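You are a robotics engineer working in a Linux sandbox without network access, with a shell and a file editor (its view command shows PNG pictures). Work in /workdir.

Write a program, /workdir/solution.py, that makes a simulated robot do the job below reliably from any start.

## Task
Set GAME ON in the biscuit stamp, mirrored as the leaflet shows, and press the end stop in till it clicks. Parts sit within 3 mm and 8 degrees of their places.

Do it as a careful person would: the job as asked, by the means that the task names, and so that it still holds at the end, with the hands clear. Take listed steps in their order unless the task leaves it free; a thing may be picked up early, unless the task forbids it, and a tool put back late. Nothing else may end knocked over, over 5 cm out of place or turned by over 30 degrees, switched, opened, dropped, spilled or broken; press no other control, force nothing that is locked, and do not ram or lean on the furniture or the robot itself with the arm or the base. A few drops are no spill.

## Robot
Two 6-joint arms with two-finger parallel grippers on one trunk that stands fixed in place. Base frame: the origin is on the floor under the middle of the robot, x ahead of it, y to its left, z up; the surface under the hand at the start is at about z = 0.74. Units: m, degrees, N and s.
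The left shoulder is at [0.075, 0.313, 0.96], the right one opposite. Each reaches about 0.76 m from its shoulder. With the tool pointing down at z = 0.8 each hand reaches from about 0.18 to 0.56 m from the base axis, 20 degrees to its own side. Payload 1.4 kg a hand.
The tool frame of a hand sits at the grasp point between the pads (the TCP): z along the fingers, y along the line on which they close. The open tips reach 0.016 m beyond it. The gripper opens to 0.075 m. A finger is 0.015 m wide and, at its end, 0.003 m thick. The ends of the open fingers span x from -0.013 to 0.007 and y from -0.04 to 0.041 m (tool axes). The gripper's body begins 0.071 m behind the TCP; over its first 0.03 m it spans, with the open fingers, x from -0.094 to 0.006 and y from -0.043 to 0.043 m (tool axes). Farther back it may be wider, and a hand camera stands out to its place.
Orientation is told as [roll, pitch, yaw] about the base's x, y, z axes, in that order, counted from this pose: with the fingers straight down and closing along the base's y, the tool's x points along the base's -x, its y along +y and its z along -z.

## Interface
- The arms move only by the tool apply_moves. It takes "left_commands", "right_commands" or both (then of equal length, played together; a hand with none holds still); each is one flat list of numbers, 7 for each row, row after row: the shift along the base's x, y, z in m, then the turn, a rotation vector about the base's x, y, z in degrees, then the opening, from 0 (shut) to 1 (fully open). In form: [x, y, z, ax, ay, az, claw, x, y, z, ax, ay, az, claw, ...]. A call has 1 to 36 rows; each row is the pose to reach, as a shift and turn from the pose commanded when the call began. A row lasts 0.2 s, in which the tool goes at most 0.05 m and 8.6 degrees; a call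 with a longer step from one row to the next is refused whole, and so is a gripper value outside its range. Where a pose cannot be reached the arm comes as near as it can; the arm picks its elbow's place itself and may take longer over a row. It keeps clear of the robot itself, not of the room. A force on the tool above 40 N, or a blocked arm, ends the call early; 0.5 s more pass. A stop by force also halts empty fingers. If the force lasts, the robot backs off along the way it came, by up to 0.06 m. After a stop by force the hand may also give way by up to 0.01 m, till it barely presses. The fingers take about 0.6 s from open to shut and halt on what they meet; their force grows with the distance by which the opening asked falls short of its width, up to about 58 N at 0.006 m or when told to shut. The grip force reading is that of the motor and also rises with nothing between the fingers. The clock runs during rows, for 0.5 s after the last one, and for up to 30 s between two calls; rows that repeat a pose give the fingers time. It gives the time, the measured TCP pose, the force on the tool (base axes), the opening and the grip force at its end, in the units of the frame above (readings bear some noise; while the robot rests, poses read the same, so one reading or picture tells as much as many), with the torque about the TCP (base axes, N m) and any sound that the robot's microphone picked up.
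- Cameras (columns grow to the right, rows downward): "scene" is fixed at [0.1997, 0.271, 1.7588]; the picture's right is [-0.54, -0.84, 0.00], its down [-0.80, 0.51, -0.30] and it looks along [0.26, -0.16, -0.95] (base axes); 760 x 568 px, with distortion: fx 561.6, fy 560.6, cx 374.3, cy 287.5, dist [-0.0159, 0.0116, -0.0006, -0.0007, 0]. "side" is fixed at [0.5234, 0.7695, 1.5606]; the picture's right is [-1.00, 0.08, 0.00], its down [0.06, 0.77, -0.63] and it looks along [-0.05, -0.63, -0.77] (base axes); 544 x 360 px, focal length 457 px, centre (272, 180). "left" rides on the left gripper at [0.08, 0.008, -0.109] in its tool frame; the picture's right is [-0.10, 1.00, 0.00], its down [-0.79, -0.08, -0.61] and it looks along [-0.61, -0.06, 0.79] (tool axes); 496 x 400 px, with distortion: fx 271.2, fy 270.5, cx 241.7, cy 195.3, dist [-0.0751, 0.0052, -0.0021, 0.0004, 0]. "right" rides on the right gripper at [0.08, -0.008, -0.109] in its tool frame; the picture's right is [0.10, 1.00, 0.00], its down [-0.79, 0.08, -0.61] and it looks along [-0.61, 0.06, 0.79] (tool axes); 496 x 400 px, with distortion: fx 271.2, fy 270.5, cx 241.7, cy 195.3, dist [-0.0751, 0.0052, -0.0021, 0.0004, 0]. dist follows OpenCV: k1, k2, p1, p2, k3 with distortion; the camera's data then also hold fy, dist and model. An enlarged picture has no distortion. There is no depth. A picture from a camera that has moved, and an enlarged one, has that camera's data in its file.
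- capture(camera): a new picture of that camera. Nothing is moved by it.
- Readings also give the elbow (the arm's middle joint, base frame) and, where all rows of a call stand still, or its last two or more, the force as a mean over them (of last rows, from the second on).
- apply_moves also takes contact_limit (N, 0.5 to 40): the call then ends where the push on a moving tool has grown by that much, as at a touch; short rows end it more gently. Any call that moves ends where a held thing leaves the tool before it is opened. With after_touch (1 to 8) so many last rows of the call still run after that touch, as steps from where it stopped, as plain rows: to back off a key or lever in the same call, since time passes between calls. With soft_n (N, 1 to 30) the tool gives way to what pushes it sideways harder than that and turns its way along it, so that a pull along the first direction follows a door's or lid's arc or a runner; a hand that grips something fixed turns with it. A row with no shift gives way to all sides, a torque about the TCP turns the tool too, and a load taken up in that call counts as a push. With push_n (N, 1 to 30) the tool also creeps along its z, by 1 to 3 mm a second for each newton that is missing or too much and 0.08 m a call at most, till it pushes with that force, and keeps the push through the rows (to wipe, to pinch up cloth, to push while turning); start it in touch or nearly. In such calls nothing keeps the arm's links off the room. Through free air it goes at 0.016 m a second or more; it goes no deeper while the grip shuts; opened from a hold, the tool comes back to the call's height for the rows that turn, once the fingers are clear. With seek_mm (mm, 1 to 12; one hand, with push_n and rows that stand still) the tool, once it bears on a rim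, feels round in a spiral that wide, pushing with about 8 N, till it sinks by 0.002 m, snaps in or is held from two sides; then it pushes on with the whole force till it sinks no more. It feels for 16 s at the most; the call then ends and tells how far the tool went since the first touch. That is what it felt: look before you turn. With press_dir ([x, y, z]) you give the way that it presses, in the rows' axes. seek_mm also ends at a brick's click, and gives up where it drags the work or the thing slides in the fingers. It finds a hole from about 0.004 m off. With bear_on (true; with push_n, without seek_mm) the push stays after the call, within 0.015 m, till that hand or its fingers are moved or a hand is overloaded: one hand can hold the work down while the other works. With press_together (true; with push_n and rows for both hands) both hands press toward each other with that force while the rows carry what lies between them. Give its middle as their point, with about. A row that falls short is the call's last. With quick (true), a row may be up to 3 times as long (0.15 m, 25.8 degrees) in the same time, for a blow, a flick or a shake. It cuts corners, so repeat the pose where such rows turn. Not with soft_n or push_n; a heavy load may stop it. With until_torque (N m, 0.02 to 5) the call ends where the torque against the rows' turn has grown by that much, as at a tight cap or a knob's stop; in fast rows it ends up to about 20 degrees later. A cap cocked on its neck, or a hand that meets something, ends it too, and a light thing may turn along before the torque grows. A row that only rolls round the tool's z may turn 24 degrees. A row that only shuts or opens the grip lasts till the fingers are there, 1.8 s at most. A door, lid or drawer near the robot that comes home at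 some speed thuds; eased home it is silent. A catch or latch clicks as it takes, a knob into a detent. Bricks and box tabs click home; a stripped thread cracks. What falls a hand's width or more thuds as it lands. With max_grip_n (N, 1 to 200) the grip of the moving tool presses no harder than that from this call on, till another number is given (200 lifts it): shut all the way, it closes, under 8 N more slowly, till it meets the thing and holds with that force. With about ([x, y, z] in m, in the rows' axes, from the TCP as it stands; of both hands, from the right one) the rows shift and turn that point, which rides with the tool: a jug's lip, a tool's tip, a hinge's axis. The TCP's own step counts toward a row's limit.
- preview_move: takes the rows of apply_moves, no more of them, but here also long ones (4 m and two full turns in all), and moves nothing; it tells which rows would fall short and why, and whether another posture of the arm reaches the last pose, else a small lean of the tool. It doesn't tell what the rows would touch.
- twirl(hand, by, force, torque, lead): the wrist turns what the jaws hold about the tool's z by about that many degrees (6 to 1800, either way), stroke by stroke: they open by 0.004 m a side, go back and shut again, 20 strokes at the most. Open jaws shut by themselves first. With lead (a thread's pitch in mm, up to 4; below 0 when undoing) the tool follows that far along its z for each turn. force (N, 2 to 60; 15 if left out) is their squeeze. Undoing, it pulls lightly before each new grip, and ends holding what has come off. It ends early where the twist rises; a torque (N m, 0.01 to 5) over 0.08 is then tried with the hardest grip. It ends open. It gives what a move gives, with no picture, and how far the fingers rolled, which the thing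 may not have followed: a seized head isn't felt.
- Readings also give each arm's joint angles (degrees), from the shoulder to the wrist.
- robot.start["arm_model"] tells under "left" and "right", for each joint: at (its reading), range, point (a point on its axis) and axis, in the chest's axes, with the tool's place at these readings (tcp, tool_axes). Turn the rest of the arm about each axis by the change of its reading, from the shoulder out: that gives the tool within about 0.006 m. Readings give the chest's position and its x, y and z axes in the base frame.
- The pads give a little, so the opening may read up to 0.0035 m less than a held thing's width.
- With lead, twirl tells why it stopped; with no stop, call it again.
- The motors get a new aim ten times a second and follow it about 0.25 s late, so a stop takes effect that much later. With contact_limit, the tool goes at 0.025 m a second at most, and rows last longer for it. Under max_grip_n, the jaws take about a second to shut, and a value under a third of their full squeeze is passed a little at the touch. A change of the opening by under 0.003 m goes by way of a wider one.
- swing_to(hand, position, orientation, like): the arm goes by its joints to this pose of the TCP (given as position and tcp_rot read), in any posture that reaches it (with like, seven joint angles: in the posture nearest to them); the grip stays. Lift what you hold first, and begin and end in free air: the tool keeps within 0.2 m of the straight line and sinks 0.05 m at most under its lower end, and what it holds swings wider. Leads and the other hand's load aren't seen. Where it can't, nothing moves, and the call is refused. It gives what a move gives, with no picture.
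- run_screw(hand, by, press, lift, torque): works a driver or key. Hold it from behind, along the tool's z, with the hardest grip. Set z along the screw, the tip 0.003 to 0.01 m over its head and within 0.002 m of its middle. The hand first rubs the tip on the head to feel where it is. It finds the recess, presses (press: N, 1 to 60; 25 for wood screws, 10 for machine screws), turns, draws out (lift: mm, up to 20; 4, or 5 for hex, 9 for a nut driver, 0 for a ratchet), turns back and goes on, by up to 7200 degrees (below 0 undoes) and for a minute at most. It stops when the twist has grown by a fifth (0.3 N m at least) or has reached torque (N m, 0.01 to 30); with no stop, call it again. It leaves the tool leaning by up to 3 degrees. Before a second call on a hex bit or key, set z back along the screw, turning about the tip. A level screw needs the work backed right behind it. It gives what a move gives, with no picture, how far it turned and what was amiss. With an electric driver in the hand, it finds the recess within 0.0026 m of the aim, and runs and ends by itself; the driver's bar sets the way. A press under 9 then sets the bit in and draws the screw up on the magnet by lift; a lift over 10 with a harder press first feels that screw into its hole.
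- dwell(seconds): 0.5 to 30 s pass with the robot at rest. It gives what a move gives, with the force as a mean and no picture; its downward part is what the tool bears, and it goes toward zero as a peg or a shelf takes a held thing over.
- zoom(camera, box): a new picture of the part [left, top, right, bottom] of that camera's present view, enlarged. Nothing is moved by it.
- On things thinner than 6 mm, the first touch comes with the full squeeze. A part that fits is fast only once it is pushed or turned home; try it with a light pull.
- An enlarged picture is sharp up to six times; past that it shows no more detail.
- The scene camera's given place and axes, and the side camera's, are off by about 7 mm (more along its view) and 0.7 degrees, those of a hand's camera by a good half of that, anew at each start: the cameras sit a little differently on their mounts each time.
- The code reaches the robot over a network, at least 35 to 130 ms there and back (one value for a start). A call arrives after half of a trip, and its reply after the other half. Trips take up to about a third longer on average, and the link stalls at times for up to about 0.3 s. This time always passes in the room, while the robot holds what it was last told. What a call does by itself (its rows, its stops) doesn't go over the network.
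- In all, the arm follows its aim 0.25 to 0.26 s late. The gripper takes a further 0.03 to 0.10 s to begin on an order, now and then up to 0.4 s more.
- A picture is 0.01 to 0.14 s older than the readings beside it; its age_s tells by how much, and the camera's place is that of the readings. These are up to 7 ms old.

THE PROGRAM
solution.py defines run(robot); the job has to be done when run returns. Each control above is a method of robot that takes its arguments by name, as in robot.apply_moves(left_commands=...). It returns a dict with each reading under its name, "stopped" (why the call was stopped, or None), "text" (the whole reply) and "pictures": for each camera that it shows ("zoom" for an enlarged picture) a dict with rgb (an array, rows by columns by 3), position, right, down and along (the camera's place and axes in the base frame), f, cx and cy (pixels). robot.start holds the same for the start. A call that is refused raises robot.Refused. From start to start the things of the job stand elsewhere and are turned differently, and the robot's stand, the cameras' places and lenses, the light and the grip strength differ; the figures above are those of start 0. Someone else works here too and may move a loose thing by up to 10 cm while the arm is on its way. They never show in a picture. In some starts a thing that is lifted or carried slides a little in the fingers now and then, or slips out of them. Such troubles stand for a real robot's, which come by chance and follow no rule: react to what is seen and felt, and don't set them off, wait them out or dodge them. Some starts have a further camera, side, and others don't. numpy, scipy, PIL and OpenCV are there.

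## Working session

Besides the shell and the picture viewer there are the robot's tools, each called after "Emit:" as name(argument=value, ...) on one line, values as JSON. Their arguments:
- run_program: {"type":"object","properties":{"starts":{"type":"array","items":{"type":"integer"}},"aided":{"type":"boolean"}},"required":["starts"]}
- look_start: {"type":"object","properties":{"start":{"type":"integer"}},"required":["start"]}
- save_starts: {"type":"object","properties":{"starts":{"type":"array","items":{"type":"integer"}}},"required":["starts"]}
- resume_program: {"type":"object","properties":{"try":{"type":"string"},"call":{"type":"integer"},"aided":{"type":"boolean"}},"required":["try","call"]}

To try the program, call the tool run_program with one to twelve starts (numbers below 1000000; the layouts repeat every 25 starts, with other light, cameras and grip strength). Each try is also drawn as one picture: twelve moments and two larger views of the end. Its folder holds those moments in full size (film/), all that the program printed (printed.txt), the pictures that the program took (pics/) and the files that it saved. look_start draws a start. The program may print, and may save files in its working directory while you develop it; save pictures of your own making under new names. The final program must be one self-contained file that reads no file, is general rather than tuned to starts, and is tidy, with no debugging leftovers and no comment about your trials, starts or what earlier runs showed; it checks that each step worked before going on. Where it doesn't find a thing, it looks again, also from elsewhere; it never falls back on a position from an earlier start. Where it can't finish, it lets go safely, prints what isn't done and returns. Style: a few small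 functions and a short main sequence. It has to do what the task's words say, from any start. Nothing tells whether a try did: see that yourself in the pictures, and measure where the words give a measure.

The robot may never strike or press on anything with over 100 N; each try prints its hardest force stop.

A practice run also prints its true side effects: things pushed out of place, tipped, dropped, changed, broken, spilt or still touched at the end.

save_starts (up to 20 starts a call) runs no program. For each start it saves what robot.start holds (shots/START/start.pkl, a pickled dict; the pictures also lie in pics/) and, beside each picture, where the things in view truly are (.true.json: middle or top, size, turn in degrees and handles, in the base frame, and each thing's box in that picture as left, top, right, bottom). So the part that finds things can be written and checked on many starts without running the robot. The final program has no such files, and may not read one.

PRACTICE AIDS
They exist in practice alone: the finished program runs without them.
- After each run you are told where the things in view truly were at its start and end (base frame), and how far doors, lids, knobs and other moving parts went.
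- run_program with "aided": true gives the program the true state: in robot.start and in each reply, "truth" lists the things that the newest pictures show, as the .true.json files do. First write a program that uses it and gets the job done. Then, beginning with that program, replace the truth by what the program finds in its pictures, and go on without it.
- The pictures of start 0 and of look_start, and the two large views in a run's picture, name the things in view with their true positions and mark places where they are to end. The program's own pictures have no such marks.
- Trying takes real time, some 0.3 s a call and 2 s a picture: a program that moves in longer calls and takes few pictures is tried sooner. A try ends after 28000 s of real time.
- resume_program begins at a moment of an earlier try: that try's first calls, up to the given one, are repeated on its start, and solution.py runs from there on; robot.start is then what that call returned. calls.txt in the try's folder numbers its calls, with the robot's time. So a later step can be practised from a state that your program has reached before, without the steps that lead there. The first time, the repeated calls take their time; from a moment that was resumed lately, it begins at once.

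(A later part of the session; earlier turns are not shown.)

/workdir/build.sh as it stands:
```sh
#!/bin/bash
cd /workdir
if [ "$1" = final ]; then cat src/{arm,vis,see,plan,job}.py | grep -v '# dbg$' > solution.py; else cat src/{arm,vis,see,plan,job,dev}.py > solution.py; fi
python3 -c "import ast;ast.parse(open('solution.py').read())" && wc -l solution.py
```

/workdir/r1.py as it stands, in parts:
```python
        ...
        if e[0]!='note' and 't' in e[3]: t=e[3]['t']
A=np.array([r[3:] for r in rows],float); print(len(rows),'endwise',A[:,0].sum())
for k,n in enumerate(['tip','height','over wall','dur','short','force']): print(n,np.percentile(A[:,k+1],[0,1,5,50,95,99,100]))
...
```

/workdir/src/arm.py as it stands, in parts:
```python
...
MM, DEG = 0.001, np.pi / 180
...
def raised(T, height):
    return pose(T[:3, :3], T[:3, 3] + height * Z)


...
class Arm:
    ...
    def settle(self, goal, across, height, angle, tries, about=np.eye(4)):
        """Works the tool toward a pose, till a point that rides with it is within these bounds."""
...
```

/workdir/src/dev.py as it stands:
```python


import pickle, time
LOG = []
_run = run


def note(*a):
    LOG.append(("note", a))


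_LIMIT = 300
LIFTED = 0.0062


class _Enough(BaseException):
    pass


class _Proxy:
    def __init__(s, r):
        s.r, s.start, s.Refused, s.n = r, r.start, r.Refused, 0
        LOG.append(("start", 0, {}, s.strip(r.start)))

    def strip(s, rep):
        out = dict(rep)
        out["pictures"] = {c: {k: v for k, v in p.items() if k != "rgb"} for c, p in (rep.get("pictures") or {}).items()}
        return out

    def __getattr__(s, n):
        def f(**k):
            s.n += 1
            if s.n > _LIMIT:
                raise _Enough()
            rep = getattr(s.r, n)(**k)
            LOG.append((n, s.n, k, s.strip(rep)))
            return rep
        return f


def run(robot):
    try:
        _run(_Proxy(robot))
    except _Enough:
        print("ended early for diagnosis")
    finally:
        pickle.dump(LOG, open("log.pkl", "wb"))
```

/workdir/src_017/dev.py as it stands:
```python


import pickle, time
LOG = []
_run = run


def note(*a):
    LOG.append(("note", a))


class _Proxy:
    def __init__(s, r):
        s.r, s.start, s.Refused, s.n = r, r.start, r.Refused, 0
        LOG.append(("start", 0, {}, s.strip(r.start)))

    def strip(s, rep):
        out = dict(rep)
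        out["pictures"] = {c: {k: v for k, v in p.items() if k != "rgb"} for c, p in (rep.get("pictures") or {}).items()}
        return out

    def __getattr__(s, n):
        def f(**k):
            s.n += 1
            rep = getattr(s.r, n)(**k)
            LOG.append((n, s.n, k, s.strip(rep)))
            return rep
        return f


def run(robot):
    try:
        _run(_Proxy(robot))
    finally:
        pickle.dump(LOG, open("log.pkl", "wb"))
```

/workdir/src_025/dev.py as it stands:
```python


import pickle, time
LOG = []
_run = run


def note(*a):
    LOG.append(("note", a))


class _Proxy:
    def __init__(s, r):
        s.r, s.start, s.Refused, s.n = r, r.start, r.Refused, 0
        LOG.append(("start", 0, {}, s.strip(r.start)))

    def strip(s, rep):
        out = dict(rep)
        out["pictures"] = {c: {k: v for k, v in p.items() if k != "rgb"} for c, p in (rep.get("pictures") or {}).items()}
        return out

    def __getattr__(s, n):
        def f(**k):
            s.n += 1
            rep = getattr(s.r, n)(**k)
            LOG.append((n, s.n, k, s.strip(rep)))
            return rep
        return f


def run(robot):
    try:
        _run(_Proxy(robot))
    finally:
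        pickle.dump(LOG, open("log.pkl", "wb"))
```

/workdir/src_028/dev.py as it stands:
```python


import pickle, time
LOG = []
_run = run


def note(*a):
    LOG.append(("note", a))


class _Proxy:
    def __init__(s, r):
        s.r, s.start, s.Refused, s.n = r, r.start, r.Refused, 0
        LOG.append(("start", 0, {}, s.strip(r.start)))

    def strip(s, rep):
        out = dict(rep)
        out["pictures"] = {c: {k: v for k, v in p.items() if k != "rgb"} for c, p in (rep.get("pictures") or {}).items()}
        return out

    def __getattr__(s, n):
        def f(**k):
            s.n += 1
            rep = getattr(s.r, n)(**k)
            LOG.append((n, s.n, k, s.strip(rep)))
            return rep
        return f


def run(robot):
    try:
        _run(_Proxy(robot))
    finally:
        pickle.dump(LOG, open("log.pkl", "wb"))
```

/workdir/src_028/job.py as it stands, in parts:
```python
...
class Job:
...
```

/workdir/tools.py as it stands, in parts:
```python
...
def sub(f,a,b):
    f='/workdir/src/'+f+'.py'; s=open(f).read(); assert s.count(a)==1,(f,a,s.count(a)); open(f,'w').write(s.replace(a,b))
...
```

Emit:
run_program(starts=[203,204], aided=true)

```text
start 203: the program ran to its end; ended at 559 s after 300 calls; force stops 0; side effects: none; picture: runs/030_start203/film.png
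truly, at the start (base frame, m): biscuit stamp middle [0.496, -0.004, 0.756], turned -95.0 degrees; purple letter tile middle [0.647, -0.26, 0.75], turned 135.0 degrees; blue letter tile middle [0.482, 0.191, 0.754], turned -43.0 degrees; blank tile middle [0.423, 0.108, 0.749], turned 82.0 degrees; green letter tile middle [0.566, -0.014, 0.75], turned -174.0 degrees; pink letter tile middle [0.409, -0.047, 0.75], turned 6.0 degrees; orange letter tile middle [0.467, -0.226, 0.754], turned 67.0 degrees; red letter tile middle [0.488, 0.318, 0.754], turned 89.0 degrees; end stop middle [0.393, 0.01, 0.749], turned -178.0 degrees; brown letter tile middle [0.468, -0.271, 0.754], turned -96.0 degrees; teal letter tile middle [0.485, 0.252, 0.754], turned -87.0 degrees; cream tile tray middle [0.502, -0.22, 0.745], turned -88.0 degrees; grey tile tray middle [0.485, 0.252, 0.745], turned -87.0 degrees; stamp leaflet middle [0.729, 0.108, 0.873], turned -89.0 degrees
truly, at the end (base frame, m): biscuit stamp middle [0.494, -0.015, 0.756], turned -95.0 degrees; purple letter tile middle [0.501, 0.058, 0.768], turned 85.0 degrees; blue letter tile middle [0.5, 0.038, 0.768], turned 85.0 degrees; blank tile middle [0.423, 0.108, 0.749], turned 82.0 degrees; green letter tile middle [0.566, -0.014, 0.75], turned -174.0 degrees; pink letter tile middle [0.409, -0.047, 0.75], turned 6.0 degrees; orange letter tile middle [0.467, -0.226, 0.754], turned 67.0 degrees; red letter tile middle [0.488, 0.318, 0.754], turned 89.0 degrees; end stop middle [0.393, 0.01, 0.749], turned -178.0 degrees; brown letter tile middle [0.468, -0.271, 0.754], turned -96.0 degrees; teal letter tile middle [0.485, 0.252, 0.754], turned -87.0 degrees; grey tile tray middle [0.485, 0.252, 0.745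], turned -87.0 degrees; cream tile tray middle [0.502, -0.22, 0.745], turned -88.0 degrees
O: it was not gripped squarely
O: it cannot reach the bay as it is held
O: it cannot reach the bay as it is held
O: it cannot reach the bay as it is held
ended early for diagnosis

start 204: the program ran to its end; ended at 479 s after 300 calls; force stops 0; side effects: none; picture: runs/030_start204/film.png
truly, at the start (base frame, m): biscuit stamp middle [0.46, -0.051, 0.756], turned -93.0 degrees; purple letter tile middle [0.543, -0.128, 0.75], turned -87.0 degrees; blue letter tile middle [0.377, -0.109, 0.75], turned 97.0 degrees; blank tile middle [0.456, 0.24, 0.753], turned -30.0 degrees; green letter tile middle [0.593, -0.107, 0.75], turned -106.0 degrees; pink letter tile middle [0.45, 0.084, 0.75], turned 173.0 degrees; orange letter tile middle [0.369, 0.005, 0.75], turned 9.0 degrees; red letter tile middle [0.371, 0.196, 0.75], turned 52.0 degrees; end stop middle [0.463, -0.248, 0.753], turned -64.0 degrees; teal letter tile middle [0.511, 0.212, 0.754], turned -91.0 degrees; grey tile tray middle [0.511, 0.212, 0.745], turned -91.0 degrees; brown letter tile middle [0.469, -0.32, 0.754], turned -98.0 degrees; cream tile tray middle [0.505, -0.27, 0.745], turned -90.0 degrees
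truly, at the end (base frame, m): biscuit stamp middle [0.458, -0.064, 0.756], turned -93.0 degrees; purple letter tile middle [0.462, 0.01, 0.768], turned -93.0 degrees; blue letter tile middle [0.461, -0.01, 0.768], turned -93.0 degrees; blank tile middle [0.46, -0.03, 0.767], turned 87.0 degrees; green letter tile middle [0.593, -0.107, 0.75], turned -106.0 degrees; pink letter tile middle [0.45, 0.084, 0.75], turned 173.0 degrees; orange letter tile middle [0.369, 0.005, 0.75], turned 9.0 degrees; red letter tile middle [0.371, 0.196, 0.75], turned 52.0 degrees; end stop middle [0.463, -0.248, 0.753], turned -64.0 degrees; cream tile tray middle [0.505, -0.27, 0.745], turned -90.0 degrees; teal letter tile middle [0.511, 0.212, 0.754], turned -91.0 degrees; brown letter tile middle [0.469, -0.32, 0.754], turned -98.0 degrees; grey tile tray middle [0.511, 0.212, 0.745], turned -91.0 degrees; stamp leaflet middle [0.76, -0.06, 0.873], turned -94.0 degrees
O: it cannot reach the bay as it is held
ended early for diagnosis
```

```bash
cd /workdir && python3 r1.py '030_*' | head -16; for s in 203 204; do python3 lg.py 030_start$s HEMMED SETBACK; done
```

```text
5 endwise 0.0
tip [5.5  5.5  5.5  5.69 6.22 6.24 6.25]
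height [1.54 1.55 1.56 2.34 2.84 2.91 2.93]
over wall [-0.07 -0.05  0.02  0.46  1.19  1.22  1.23]
dur [1.2  1.2  1.2  1.2  1.54 1.59 1.6 ]
short [-0.8  -0.79 -0.76 -0.4   0.4   0.4   0.4 ]
force [0.  0.  0.  0.  0.1 0.1 0.1]
030_start203 259 O False [ 5.69  1.64 -0.07  1.6   0.4   0.  ]
030_start204 171 O False [ 6.25  1.54  0.39  1.2  -0.8   0.  ]
030_start203 39 N False [5.52 2.34 0.46 1.3  0.4  0.1 ]
030_start204 268 blank False [ 5.5   2.93  1.03  1.2  -0.6   0.1 ]
030_start204 69 N False [ 6.13  2.5   1.23  1.2  -0.4   0.  ]

030_start203 259 O False [ 5.69  1.64 -0.07  1.6   0.4   0.  ]
030_start203 39 N False [5.52 2.34 0.46 1.3  0.4  0.1 ]
030_start204 268 blank False [ 5.5   2.93  1.03  1.2  -0.6   0.1 ]
89 SETBACK O it was not gripped squarely
138 SETBACK O it cannot reach the bay as it is held
168 SETBACK O it cannot reach the bay as it is held
199 SETBACK O it cannot reach the bay as it is held
124 SETBACK O it cannot reach the bay as it is held
```

```bash
cd /workdir && python3 - <<'E'
from tools import *
sub('dev','_LIMIT = 300\nLIFTED = 0.0062','''_LIMIT = 230
# EXPERIMENT
_pick, _blocks, _to_bay = Job.pick, stamp_blocks, Job.to_bay


def _low_pick(self, arm, name, grasp):
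    grasp.T[2, 3] -= 0.0055
    _pick(self, arm, name, grasp)


Job.pick = _low_pick
Job.to_bay = lambda self, arm, grasp: _to_bay(self, arm, grasp) if grasp.endwise else (np.inf, None)
stamp_blocks = lambda stamp, count: _blocks(raised(stamp, -0.005), count)
# END''')
E
./build.sh
```

```text
1500 solution.py
```

Emit:
run_program(starts=[203], aided=true)

```text
start 203: the program ran to its end; ended at 381 s after 230 calls; force stops 0; side effects: none; picture: runs/031_start203/film.png
truly, at the start (base frame, m): biscuit stamp middle [0.496, -0.004, 0.756], turned -95.0 degrees; purple letter tile middle [0.647, -0.26, 0.75], turned 135.0 degrees; blue letter tile middle [0.482, 0.191, 0.754], turned -43.0 degrees; blank tile middle [0.423, 0.108, 0.749], turned 82.0 degrees; green letter tile middle [0.566, -0.014, 0.75], turned -174.0 degrees; pink letter tile middle [0.409, -0.047, 0.75], turned 6.0 degrees; orange letter tile middle [0.467, -0.226, 0.754], turned 67.0 degrees; red letter tile middle [0.488, 0.318, 0.754], turned 89.0 degrees; end stop middle [0.393, 0.01, 0.749], turned -178.0 degrees; brown letter tile middle [0.468, -0.271, 0.754], turned -96.0 degrees; teal letter tile middle [0.485, 0.252, 0.754], turned -87.0 degrees; cream tile tray middle [0.502, -0.22, 0.745], turned -88.0 degrees; grey tile tray middle [0.485, 0.252, 0.745], turned -87.0 degrees; stamp leaflet middle [0.729, 0.108, 0.873], turned -89.0 degrees
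truly, at the end (base frame, m): biscuit stamp middle [0.493, -0.017, 0.756], turned -96.0 degrees; purple letter tile middle [0.5, 0.056, 0.768], turned 84.0 degrees; blue letter tile middle [0.499, 0.036, 0.768], turned -96.0 degrees; blank tile middle [0.317, -0.007, 0.749], turned 43.0 degrees; green letter tile middle [0.566, -0.014, 0.75], turned -174.0 degrees; pink letter tile middle [0.409, -0.047, 0.75], turned 6.0 degrees; orange letter tile middle [0.467, -0.226, 0.754], turned 67.0 degrees; red letter tile middle [0.488, 0.318, 0.754], turned 89.0 degrees; end stop middle [0.393, 0.01, 0.749], turned -178.0 degrees; cream tile tray middle [0.502, -0.22, 0.745], turned -88.0 degrees; brown letter tile middle [0.468, -0.271, 0.754], turned -96.0 degrees; teal letter tile middle [0.485, 0.252, 0.754], turned -87.0 degrees; grey tile tray middle [0.485, 0.252, 0.745], turned -87.0 degrees; stamp leaflet middle [0.729, 0.108, 0.873], turned -89.0 degrees
ended early for diagnosis
```

```bash
cd /workdir && python3 r1.py '031_*' | head -12; for s in 203; do python3 lg.py 031_start$s HEMMED SETBACK; done
```

```text
2 endwise 0.0
tip [2.6  2.62 2.67 3.23 3.79 3.84 3.85]
height [0.39 0.42 0.56 2.06 3.57 3.71 3.74]
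over wall [-3.16 -3.14 -3.05 -2.11 -1.16 -1.08 -1.06]
dur [1.2 1.2 1.2 1.2 1.2 1.2 1.2]
short [0.1  0.1  0.1  0.15 0.19 0.2  0.2 ]
force [0. 0. 0. 0. 0. 0. 0.]
031_start203 56 N False [ 3.85  0.39 -3.16  1.2   0.2   0.  ]
031_start203 159 O False [ 2.6   3.74 -1.06  1.2   0.1   0.  ]

031_start203 159 O False [ 2.6   3.74 -1.06  1.2   0.1   0.  ]
031_start203 56 N False [ 3.85  0.39 -3.16  1.2   0.2   0.  ]
```

```bash
cd /workdir && python3 - <<'E'
from tools import *
sub('dev','_LIMIT = 230','_LIMIT = 75')
sub('dev','if grasp.endwise else','if not grasp.endwise else')
sub('dev','-= 0.0055','-= 0.0048')
E
sed -i "s/'endwise'/'across'/" r1.py; ./build.sh
```

```text
1500 solution.py
```

Emit:
run_program(starts=[204,208,202], aided=true)

```text
start 204: the program ran to its end; ended at 115 s after 75 calls; force stops 0; side effects: stamp n is still touched; picture: runs/032_start204/film.png
truly, at the start (base frame, m): biscuit stamp middle [0.46, -0.051, 0.756], turned -93.0 degrees; purple letter tile middle [0.543, -0.128, 0.75], turned -87.0 degrees; blue letter tile middle [0.377, -0.109, 0.75], turned 97.0 degrees; blank tile middle [0.456, 0.24, 0.753], turned -30.0 degrees; green letter tile middle [0.593, -0.107, 0.75], turned -106.0 degrees; pink letter tile middle [0.45, 0.084, 0.75], turned 173.0 degrees; orange letter tile middle [0.369, 0.005, 0.75], turned 9.0 degrees; red letter tile middle [0.371, 0.196, 0.75], turned 52.0 degrees; end stop middle [0.463, -0.248, 0.753], turned -64.0 degrees; teal letter tile middle [0.511, 0.212, 0.754], turned -91.0 degrees; grey tile tray middle [0.511, 0.212, 0.745], turned -91.0 degrees; brown letter tile middle [0.469, -0.32, 0.754], turned -98.0 degrees; cream tile tray middle [0.505, -0.27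, 0.745], turned -90.0 degrees
truly, at the end (base frame, m): biscuit stamp middle [0.46, -0.051, 0.756], turned -93.0 degrees; purple letter tile middle [0.463, 0.022, 0.768], turned -93.0 degrees; blue letter tile middle [0.377, -0.109, 0.75], turned 97.0 degrees; blank tile middle [0.456, 0.24, 0.753], turned -30.0 degrees; green letter tile middle [0.593, -0.107, 0.75], turned -106.0 degrees; pink letter tile middle [0.45, 0.084, 0.75], turned 173.0 degrees; orange letter tile middle [0.369, 0.005, 0.75], turned 9.0 degrees; red letter tile middle [0.371, 0.196, 0.75], turned 52.0 degrees; end stop middle [0.463, -0.248, 0.753], turned -64.0 degrees; teal letter tile middle [0.511, 0.212, 0.754], turned -91.0 degrees; grey tile tray middle [0.511, 0.212, 0.745], turned -91.0 degrees; cream tile tray middle [0.505, -0.27, 0.745], turned -90.0 degrees; stamp leaflet middle [0.76, -0.06, 0.873], turned -94.0 degrees; brown letter tile middle [0.469, -0.32, 0.754], turned -98.0 degrees
ended early for diagnosis

start 208: the program ran to its end; ended at 113 s after 75 calls; force stops 0; side effects: none; picture: runs/032_start208/film.png
truly, at the start (base frame, m): biscuit stamp middle [0.362, 0.077, 0.756], turned -24.0 degrees; purple letter tile middle [0.408, -0.022, 0.75], turned -14.0 degrees; blue letter tile middle [0.554, 0.438, 0.75], turned -170.0 degrees; blank tile middle [0.596, 0.304, 0.753], turned 165.0 degrees; green letter tile middle [0.524, -0.301, 0.75], turned -176.0 degrees; pink letter tile middle [0.378, 0.405, 0.75], turned 7.0 degrees; orange letter tile middle [0.58, 0.009, 0.75], turned 36.0 degrees; red letter tile middle [0.454, 0.438, 0.75], turned 141.0 degrees; end stop middle [0.536, 0.115, 0.749], turned 167.0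 degrees; brown letter tile middle [0.469, -0.22, 0.754], turned -98.0 degrees; cream tile tray middle [0.505, -0.17, 0.745], turned -90.0 degrees; teal letter tile middle [0.529, 0.296, 0.754], turned -95.0 degrees; grey tile tray middle [0.529, 0.296, 0.745], turned -95.0 degrees
truly, at the end (base frame, m): biscuit stamp middle [0.362, 0.077, 0.756], turned -24.0 degrees; purple letter tile middle [0.321, 0.095, 0.768], turned -21.0 degrees; blue letter tile middle [0.554, 0.438, 0.75], turned -170.0 degrees; blank tile middle [0.596, 0.304, 0.753], turned 165.0 degrees; green letter tile middle [0.524, -0.301, 0.75], turned -176.0 degrees; pink letter tile middle [0.378, 0.405, 0.75], turned 7.0 degrees; orange letter tile middle [0.58, 0.009, 0.75], turned 36.0 degrees; red letter tile middle [0.454, 0.438, 0.75], turned 141.0 degrees; end stop middle [0.536, 0.115, 0.749], turned 167.0 degrees; teal letter tile middle [0.529, 0.296, 0.754], turned -95.0 degrees; grey tile tray middle [0.529, 0.296, 0.745], turned -95.0 degrees; cream tile tray middle [0.505, -0.17, 0.745], turned -90.0 degrees; brown letter tile middle [0.469, -0.22, 0.754], turned -98.0 degrees; stamp leaflet middle [0.762, 0.099, 0.873], turned -97.0 degrees
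ended early for diagnosis

start 202: the program ran to its end; ended at 113 s after 75 calls; force stops 0; side effects: none; picture: runs/032_start202/film.png
truly, at the start (base frame, m): biscuit stamp middle [0.446, 0.098, 0.756], turned -2.0 degrees; purple letter tile middle [0.455, -0.037, 0.75], turned -157.0 degrees; blue letter tile middle [0.539, -0.022, 0.75], turned 27.0 degrees; blank tile middle [0.571, 0.175, 0.749], turned -38.0 degrees; green letter tile middle [0.473, 0.019, 0.75], turned -138.0 degrees; pink letter tile middle [0.621, 0.362, 0.75], turned -157.0 degrees; orange letter tile middle [0.404, -0.099, 0.75], turned 90.0 degrees; red letter tile middle [0.351, 0.295, 0.75], turned 0.0 degrees; end stop middle [0.44, -0.149, 0.753], turned 9.0 degrees; brown letter tile middle [0.469, -0.22, 0.754], turned -98.0 degrees; cream tile tray middle [0.505, -0.17, 0.745], turned -90.0 degrees; teal letter tile middle [0.5, 0.306, 0.754], turned -93.0 degrees; grey tile tray middle [0.5, 0.306, 0.745], turned -93.0 degrees
truly, at the end (base frame, m): biscuit stamp middle [0.446, 0.1, 0.756], turned -1.0 degrees; purple letter tile middle [0.499, 0.098, 0.768], turned 180.0 degrees; blue letter tile middle [0.539, -0.022, 0.75], turned 27.0 degrees; blank tile middle [0.571, 0.175, 0.749], turned -38.0 degrees; green letter tile middle [0.473, 0.019, 0.75], turned -138.0 degrees; pink letter tile middle [0.621, 0.362, 0.75], turned -157.0 degrees; orange letter tile middle [0.404, -0.099, 0.75], turned 90.0 degrees; red letter tile middle [0.351, 0.295, 0.75], turned 0.0 degrees; end stop middle [0.44, -0.149, 0.753], turned 9.0 degrees; teal letter tile middle [0.5, 0.306, 0.754], turned -93.0 degrees; grey tile tray middle [0.5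, 0.306, 0.745], turned -93.0 degrees; stamp leaflet middle [0.751, 0.048, 0.873], turned -84.0 degrees; cream tile tray middle [0.505, -0.17, 0.745], turned -90.0 degrees; brown letter tile middle [0.469, -0.22, 0.754], turned -98.0 degrees
ended early for diagnosis
```

```bash
cd /workdir; python3 r1.py '032_*' | head -12; for s in 204 208 202; do python3 lg.py 032_start$s HEMMED SETBACK; done
```

```text
3 across 3.0
tip [5.29 5.29 5.29 5.31 6.92 7.07 7.1 ]
height [1.76 1.76 1.77 1.87 3.21 3.33 3.36]
over wall [-0.33 -0.32 -0.32 -0.24  2.73  3.    3.06]
dur [1.2 1.2 1.2 1.2 1.2 1.2 1.2]
short [-0.5  -0.49 -0.47 -0.2   0.16  0.19  0.2 ]
force [0.1  0.1  0.1  0.1  0.19 0.2  0.2 ]
032_start208 45 N True [ 5.31  1.76 -0.33  1.2  -0.5   0.2 ]
032_start202 50 N True [ 5.29  1.87 -0.24  1.2   0.2   0.1 ]
032_start204 42 N True [ 7.1   3.36  3.06  1.2  -0.2   0.1 ]

032_start202 50 N True [ 5.29  1.87 -0.24  1.2   0.2   0.1 ]
```

```bash
cd /workdir && python3 - <<'E'
from tools import *
sub('dev','-= 0.0048','-= 0.0058')
sub('dev','# END','''_let_go = Job.let_go


def _deep(self, arm):
    arm.settle(raised(arm.T, -0.0035), 2 * MM, 0.6 * MM, 3 * DEG, 2)
    _let_go(self, arm)


Job.let_go = _deep
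# END''')
sub('dev','_LIMIT = 75','_LIMIT = 68')
E
./build.sh
```

```text
1509 solution.py
```

Emit:
run_program(starts=[204,208,202], aided=true)

```text
start 204: the program ran to its end; ended at 111 s after 68 calls; force stops 0; side effects: stamp n is still touched; picture: runs/033_start204/film.png
truly, at the start (base frame, m): biscuit stamp middle [0.46, -0.051, 0.756], turned -93.0 degrees; purple letter tile middle [0.543, -0.128, 0.75], turned -87.0 degrees; blue letter tile middle [0.377, -0.109, 0.75], turned 97.0 degrees; blank tile middle [0.456, 0.24, 0.753], turned -30.0 degrees; green letter tile middle [0.593, -0.107, 0.75], turned -106.0 degrees; pink letter tile middle [0.45, 0.084, 0.75], turned 173.0 degrees; orange letter tile middle [0.369, 0.005, 0.75], turned 9.0 degrees; red letter tile middle [0.371, 0.196, 0.75], turned 52.0 degrees; end stop middle [0.463, -0.248, 0.753], turned -64.0 degrees; teal letter tile middle [0.511, 0.212, 0.754], turned -91.0 degrees; grey tile tray middle [0.511, 0.212, 0.745], turned -91.0 degrees; brown letter tile middle [0.469, -0.32, 0.754], turned -98.0 degrees; cream tile tray middle [0.505, -0.27, 0.745], turned -90.0 degrees
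truly, at the end (base frame, m): biscuit stamp middle [0.46, -0.051, 0.756], turned -93.0 degrees; purple letter tile middle [0.456, -0.114, 0.768], turned -93.0 degrees; blue letter tile middle [0.377, -0.109, 0.75], turned 97.0 degrees; blank tile middle [0.456, 0.24, 0.753], turned -30.0 degrees; green letter tile middle [0.593, -0.107, 0.75], turned -106.0 degrees; pink letter tile middle [0.45, 0.084, 0.75], turned 173.0 degrees; orange letter tile middle [0.369, 0.005, 0.75], turned 9.0 degrees; red letter tile middle [0.371, 0.196, 0.75], turned 52.0 degrees; end stop middle [0.463, -0.248, 0.753], turned -64.0 degrees; cream tile tray middle [0.505, -0.27, 0.745], turned -90.0 degrees; brown letter tile middle [0.469, -0.32, 0.754], turned -98.0 degrees; stamp leaflet middle [0.76, -0.06, 0.873], turned -94.0 degrees; teal letter tile middle [0.511, 0.212, 0.754], turned -91.0 degrees; grey tile tray middle [0.511, 0.212, 0.745], turned -91.0 degrees
ended early for diagnosis

start 208: the program ran to its end; ended at 129 s after 68 calls; force stops 0; side effects: none; picture: runs/033_start208/film.png
truly, at the start (base frame, m): biscuit stamp middle [0.362, 0.077, 0.756], turned -24.0 degrees; purple letter tile middle [0.408, -0.022, 0.75], turned -14.0 degrees; blue letter tile middle [0.554, 0.438, 0.75], turned -170.0 degrees; blank tile middle [0.596, 0.304, 0.753], turned 165.0 degrees; green letter tile middle [0.524, -0.301, 0.75], turned -176.0 degrees; pink letter tile middle [0.378, 0.405, 0.75], turned 7.0 degrees; orange letter tile middle [0.58, 0.009, 0.75], turned 36.0 degrees; red letter tile middle [0.454, 0.438, 0.75], turned 141.0 degrees; end stop middle [0.536, 0.115, 0.749], turned 167.0 degrees; brown letter tile middle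 [0.469, -0.22, 0.754], turned -98.0 degrees; cream tile tray middle [0.505, -0.17, 0.745], turned -90.0 degrees; teal letter tile middle [0.529, 0.296, 0.754], turned -95.0 degrees; grey tile tray middle [0.529, 0.296, 0.745], turned -95.0 degrees
truly, at the end (base frame, m): biscuit stamp middle [0.362, 0.078, 0.756], turned -24.0 degrees; purple letter tile middle [0.427, 0.049, 0.768], turned -24.0 degrees; blue letter tile middle [0.554, 0.438, 0.75], turned -170.0 degrees; blank tile middle [0.596, 0.304, 0.753], turned 165.0 degrees; green letter tile middle [0.524, -0.301, 0.75], turned -176.0 degrees; pink letter tile middle [0.378, 0.405, 0.75], turned 7.0 degrees; orange letter tile middle [0.58, 0.009, 0.75], turned 36.0 degrees; red letter tile middle [0.454, 0.438, 0.75], turned 141.0 degrees; end stop middle [0.536, 0.115, 0.749], turned 167.0 degrees; cream tile tray middle [0.505, -0.17, 0.745], turned -90.0 degrees; brown letter tile middle [0.469, -0.22, 0.754], turned -98.0 degrees; teal letter tile middle [0.529, 0.296, 0.754], turned -95.0 degrees; grey tile tray middle [0.529, 0.296, 0.745], turned -95.0 degrees; stamp leaflet middle [0.762, 0.099, 0.873], turned -97.0 degrees
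N: it was not gripped squarely
ended early for diagnosis

start 202: the program ran to its end; ended at 116 s after 68 calls; force stops 0; side effects: stamp n is still touched; picture: runs/033_start202/film.png
truly, at the start (base frame, m): biscuit stamp middle [0.446, 0.098, 0.756], turned -2.0 degrees; purple letter tile middle [0.455, -0.037, 0.75], turned -157.0 degrees; blue letter tile middle [0.539, -0.022, 0.75], turned 27.0 degrees; blank tile middle [0.571, 0.175, 0.749], turned -38.0 degrees; green letter tile middle [0.473, 0.019, 0.75], turned -138.0 degrees; pink letter tile middle [0.621, 0.362, 0.75], turned -157.0 degrees; orange letter tile middle [0.404, -0.099, 0.75], turned 90.0 degrees; red letter tile middle [0.351, 0.295, 0.75], turned 0.0 degrees; end stop middle [0.44, -0.149, 0.753], turned 9.0 degrees; brown letter tile middle [0.469, -0.22, 0.754], turned -98.0 degrees; cream tile tray middle [0.505, -0.17, 0.745], turned -90.0 degrees; teal letter tile middle [0.5, 0.306, 0.754], turned -93.0 degrees; grey tile tray middle [0.5, 0.306, 0.745], turned -93.0 degrees
truly, at the end (base frame, m): biscuit stamp middle [0.444, 0.099, 0.756], turned -1.0 degrees; purple letter tile middle [0.497, 0.098, 0.768], turned 179.0 degrees; blue letter tile middle [0.539, -0.022, 0.75], turned 27.0 degrees; blank tile middle [0.571, 0.175, 0.749], turned -38.0 degrees; green letter tile middle [0.473, 0.019, 0.75], turned -138.0 degrees; pink letter tile middle [0.621, 0.362, 0.75], turned -157.0 degrees; orange letter tile middle [0.404, -0.099, 0.75], turned 90.0 degrees; red letter tile middle [0.351, 0.295, 0.75], turned 0.0 degrees; end stop middle [0.44, -0.149, 0.753], turned 9.0 degrees; teal letter tile middle [0.5, 0.306, 0.754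], turned -93.0 degrees; grey tile tray middle [0.5, 0.306, 0.745], turned -93.0 degrees; stamp leaflet middle [0.751, 0.048, 0.873], turned -84.0 degrees; cream tile tray middle [0.505, -0.17, 0.745], turned -90.0 degrees; brown letter tile middle [0.469, -0.22, 0.754], turned -98.0 degrees
ended early for diagnosis
```

```bash
cd /workdir; python3 r1.py '033_*' | sed -n 8,11p; for s in 204 208 202; do echo == $s; python3 lg.py 033_start$s 38 62 moves HEMMED SETBACK survey | cut -c1-150; done
```

```text
033_start202 43 N True [ 4.63  0.58 -2.19  5.8   9.4   0.  ]
033_start204 44 N True [ 5.54  0.99 -0.87  5.7   8.9   0.  ]
033_start208 54 N True [5.11 3.24 0.94 5.8  9.3  0.  ]

== 204
   38 r t=59 rows=4 cmd=[2.9 2.3 -1.9] p=[457.8 -123.9 781.5] F=[-1.7 0.4 1.8] gap=21.6  
   39 r t=60 rows=3 cmd=[0.6 -0.4 -1.9] p=[456.9 -124.4 779.0] F=[-2.2 -0.4 2.4] gap=21.6  
   41 r t=62 rows=3 cmd=[-2.8 -1.2 -5.1] p=[457.0 -124.4 778.8] F=[0.7 0.9 5.3] gap=21.6  
   42 r t=63 rows=4 cmd=[-0.4 -0.2 -0.2] p=[457.1 -124.4 778.8] F=[1.9 1.1 5.7] gap=21.6  
   43 r t=64 rows=3 cmd=[2.5 1.4 9.3] p=[457.3 -124.3 779.0] F=[-2.5 -0.6 3.6] gap=21.6  
   44 r t=70 rows=2 cmd=[0.0 0.0 0.0] p=[457.4 -124.3 779.0] F=[-1.3 -0.1 0.2] gap=26.1  
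44 HEMMED 21.60 26.10
   45 r t=71 rows=2 cmd=[0.0 0.0 0.0] p=[457.4 -124.4 779.0] F=[0.9 0.5 0.5] gap=23.3  
   46 r t=73 rows=5 cmd=[8.9 2.7 29.8] p=[456.7 -124.9 788.4] F=[-0.9 1.0 -2.3] gap=23.3  
   47 r t=74 rows=2 cmd=[0.0 0.0 0.0] p=[456.7 -124.7 789.3] F=[-1.5 -0.7 -2.2] gap=35.1  
   48 r t=76 rows=5 cmd=[-1.2 -0.8 40.9] p=[457.4 -125.0 830.2] F=[0.1 0.2 -3.1] gap=35.1  
   49 r t=83 rows=36 cmd=[-169.7 -132.6 50.5] p=[298.6 -252.3 895.0] F=[3.0 0.7 -0.1] gap=35.1  
   50 r t=88 rows=18 cmd=[-86.0 -66.4 28.7] p=[213.5 -322.2 927.3] F=[1.0 -0.3 1.1] gap=35.1  
53 survey N <453.4 -60.7 740.0|-0.4 -0.4 -93.0> <449.0 -131.6 757.5|-0.4 -0.3 -92.9> [17]
   54 r t=97 rows=36 cmd=[245.8 163.9 -95.8] p=[453.6 -162.1 831.6] F=[-4.9 -1.8 -0.2] gap=0.0  
   55 r t=98 rows=1 cmd=[0.0 0.0 0.0] p=[453.5 -162.0 831.9] F=[-5.3 -1.2 0.9] gap=0.0  
   57 r t=100 rows=5 cmd=[-5.1 -1.8 -38.9] p=[452.1 -161.6 799.5] F=[1.3 -0.4 1.1] gap=0.0  
   59 r t=102 rows=4 cmd=[0.8 -0.4 -8.6] p=[453.2 -160.3 789.7] F=[1.4 0.2 2.0] gap=0.0  
   60 r t=103 rows=3 cmd=[0.5 -0.6 -5.7] p=[453.7 -160.3 785.8] F=[-0.9 -0.2 1.8] gap=0.0  
   61 r t=104 rows=3 cmd=[0.0 7.2 -0.5] p=[454.1 -156.9 784.9] F=[-0.7 -0.3 1.0] gap=0.0  
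   62 r t=105 rows=3 cmd=[12.2 3.5 5.7] p=[455.9 -153.0 784.7] F=[-4.3 -1.4 1.2] gap=0.0  
== 208
   38 r t=73 rows=2 cmd=[0.0 0.0 0.0] p=[410.6 -22.6 762.7] F=[-2.0 -2.1 2.3] gap=21.5  
   39 r t=75 rows=7 cmd=[5.9 -0.1 77.3] p=[413.5 -24.3 816.5] F=[-0.2 -0.9 -2.2] gap=21.5  
   41 r t=80 rows=16 cmd=[7.8 76.3 -8.9] p=[427.9 50.8 830.4] F=[-4.3 -4.4 -0.3] gap=21.5  
   43 r t=82 rows=6 cmd=[-6.7 2.1 -33.8] p=[424.4 56.1 805.3] F=[0.5 -0.5 1.7] gap=21.5  
   45 r t=83 rows=3 cmd=[3.3 -4.9 -12.1] p=[423.9 52.4 790.5] F=[-2.1 -1.2 1.4] gap=21.5  
   46 r t=84 rows=3 cmd=[8.1 6.7 26.1] p=[427.0 53.2 792.0] F=[3.9 6.7 -1.4] gap=21.5  
   48 r t=86 rows=3 cmd=[0.4 0.4 -4.9] p=[427.2 53.7 787.8] F=[5.7 5.1 -0.3] gap=21.5  
   49 r t=87 rows=3 cmd=[0.3 -0.2 -3.3] p=[427.3 53.7 787.5] F=[3.4 4.4 -0.3] gap=21.5  
   50 r t=88 rows=3 cmd=[-0.2 -0.2 0.8] p=[427.6 53.5 786.1] F=[4.3 6.2 -0.6] gap=21.5  
   52 r t=90 rows=3 cmd=[-0.0 -0.0 -3.5] p=[427.3 53.7 783.4] F=[5.5 4.9 -1.4] gap=21.5  
   53 r t=91 rows=3 cmd=[-2.6 -1.5 -5.4] p=[427.4 53.4 783.0] F=[4.2 1.4 0.0] gap=21.5  
   54 r t=97 rows=2 cmd=[0.0 0.0 0.0] p=[427.9 53.2 783.1] F=[3.6 3.0 -0.9] gap=25.7  
54 HEMMED 21.50 25.70
   55 r t=98 rows=2 cmd=[0.0 0.0 0.0] p=[427.8 53.6 783.1] F=[2.8 3.6 -0.1] gap=23.0  
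   56 r t=100 rows=6 cmd=[6.2 0.3 26.6] p=[428.4 51.0 793.4] F=[-1.1 -1.2 -2.8] gap=23.0  
   57 r t=102 rows=2 cmd=[0.0 0.0 0.0] p=[429.6 51.7 797.3] F=[2.5 2.4 -1.5] gap=34.7  
   58 r t=103 rows=5 cmd=[0.2 -2.2 32.8] p=[429.8 51.2 827.8] F=[-0.2 0.2 -2.3] gap=34.7  
   59 r t=111 rows=36 cmd=[-166.3 -269.3 51.1] p=[275.0 -214.3 899.3] F=[3.0 0.9 0.4] gap=34.7  
   60 r t=115 rows=15 cmd=[-54.9 -107.0 34.8] p=[213.6 -324.2 928.5] F=[1.3 0.6 -1.2] gap=34.7  
== 202
   38 l t=59 rows=3 cmd=[-1.1 0.6 -3.1] p=[514.8 96.7 778.2] F=[-0.9 -0.8 3.4] gap=21.7  
   40 l t=60 rows=3 cmd=[-0.1 0.0 -3.5] p=[514.9 96.6 778.0] F=[-0.8 -0.5 5.1] gap=21.7  
   41 l t=61 rows=3 cmd=[-0.2 0.1 -3.3] p=[515.0 96.5 777.8] F=[-2.0 -0.1 4.9] gap=21.7  
   42 l t=62 rows=3 cmd=[4.2 -2.1 14.5] p=[515.3 96.7 778.4] F=[-1.3 -0.7 3.3] gap=21.7  
   43 l t=68 rows=2 cmd=[0.0 0.0 0.0] p=[515.4 96.5 778.4] F=[-0.2 0.5 2.5] gap=25.6  
43 HEMMED 21.70 25.60
   44 l t=70 rows=2 cmd=[0.0 0.0 0.0] p=[515.4 96.6 778.4] F=[-0.8 0.2 1.3] gap=22.2  
   45 l t=72 rows=6 cmd=[5.9 -8.4 33.3] p=[513.5 95.9 787.2] F=[-0.3 0.3 -2.6] gap=23.7  
   46 l t=74 rows=2 cmd=[0.0 0.0 0.0] p=[513.5 95.5 787.2] F=[-0.1 0.2 -1.9] gap=34.9  
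   47 l t=75 rows=5 cmd=[-2.0 0.9 42.9] p=[513.5 95.7 830.5] F=[-1.4 0.9 -2.3] gap=34.9  
   48 l t=83 rows=36 cmd=[-274.4 200.9 64.3] p=[252.3 294.2 915.2] F=[3.0 -0.1 1.7] gap=34.9  
   49 l t=85 rows=6 cmd=[-38.8 26.2 11.9] p=[212.4 321.6 926.6] F=[1.8 0.0 1.6] gap=34.9  
52 survey N <449.1 91.1 740.0|-0.4 0.0 -1.0> <519.6 90.0 756.9|-0.1 0.1 -1.8> [17]
   53 l t=95 rows=36 cmd=[203.9 -122.8 -50.2] p=[407.3 195.6 876.8] F=[-3.8 1.4 -1.0] gap=0.0  
   54 l t=101 rows=26 cmd=[132.7 -92.0 -43.4] p=[544.0 108.6 838.3] F=[-6.8 4.3 -0.8] gap=0.0  
   56 l t=102 rows=5 cmd=[2.9 0.7 -44.4] p=[546.3 106.5 798.1] F=[-2.3 1.3 1.2] gap=0.0  
   58 l t=104 rows=3 cmd=[2.8 -1.5 -6.1] p=[550.6 104.2 793.6] F=[-1.8 0.9 1.4] gap=0.0  
   59 l t=105 rows=3 cmd=[-1.5 0.7 -8.5] p=[547.5 104.8 783.6] F=[-3.1 2.2 2.0] gap=0.0  
   60 l t=106 rows=4 cmd=[5.7 2.5 23.8] p=[547.1 107.8 783.4] F=[6.2 -2.9 -0.2] gap=0.0  
   61 l t=108 rows=4 cmd=[-7.4 -3.6 2.1] p=[541.9 106.4 785.4] F=[7.0 -2.7 -0.3] gap=0.0  
   62 l t=109 rows=4 cmd=[-6.2 -3.6 -1.4] p=[536.7 105.3 784.0] F=[6.3 -2.2 -1.3] gap=0.0  
```

```bash
cd /workdir && cp src_028/dev.py src/dev.py && ./build.sh final && python3 tidy.py | head -2 && diff solution_final_028.py solution.py; grep -n -i -E 'dbg|note\(|truth|pickle|open\(|EXPERIMENT' solution.py; cp solution.py solution_final_034.py
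```

```text
1417 solution.py
False 120 0
['# ---------------------------------------------------------------- shapes (in mm)', '# ---------------------------------------------------------------- pictures', '# ---------------------------------------------------------------- fitting shapes to pictures', '# ---------------------------------------------------------------- finding the parts', '# ---------------------------------------------------------------- choosing grasps', '# ---------------------------------------------------------------- the job', '    # ------------------------------------------------------------ the table as a whole', '    # ------------------------------------------------------------ looking from a hand', '    # ------------------------------------------------------------ the steps']
233c233,234
<         """Takes back any push that is left in the joints, then opens wider than a tile's foot."""
---
>         """Takes back any push that is left in the joints, then opens wider than a tile's foot.
>         Fingers that open against walls would carry them off, so these are first drawn out half open."""
237c238,244
<         self.grip(max(self.gap, 0.022) + 0.013)
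---
>         shut, wide = self.gap, max(self.gap, 0.022) + 0.013
>         self.grip(wide)
>         for _ in range(3):
>             if self.gap < wide - 0.002:
>                 self.grip((shut + self.gap) / 2)
>                 self.lift(0.012, 0.004)
>                 self.grip(wide)
507a515,516
>     if not inside.any():
>         return 0.0
```

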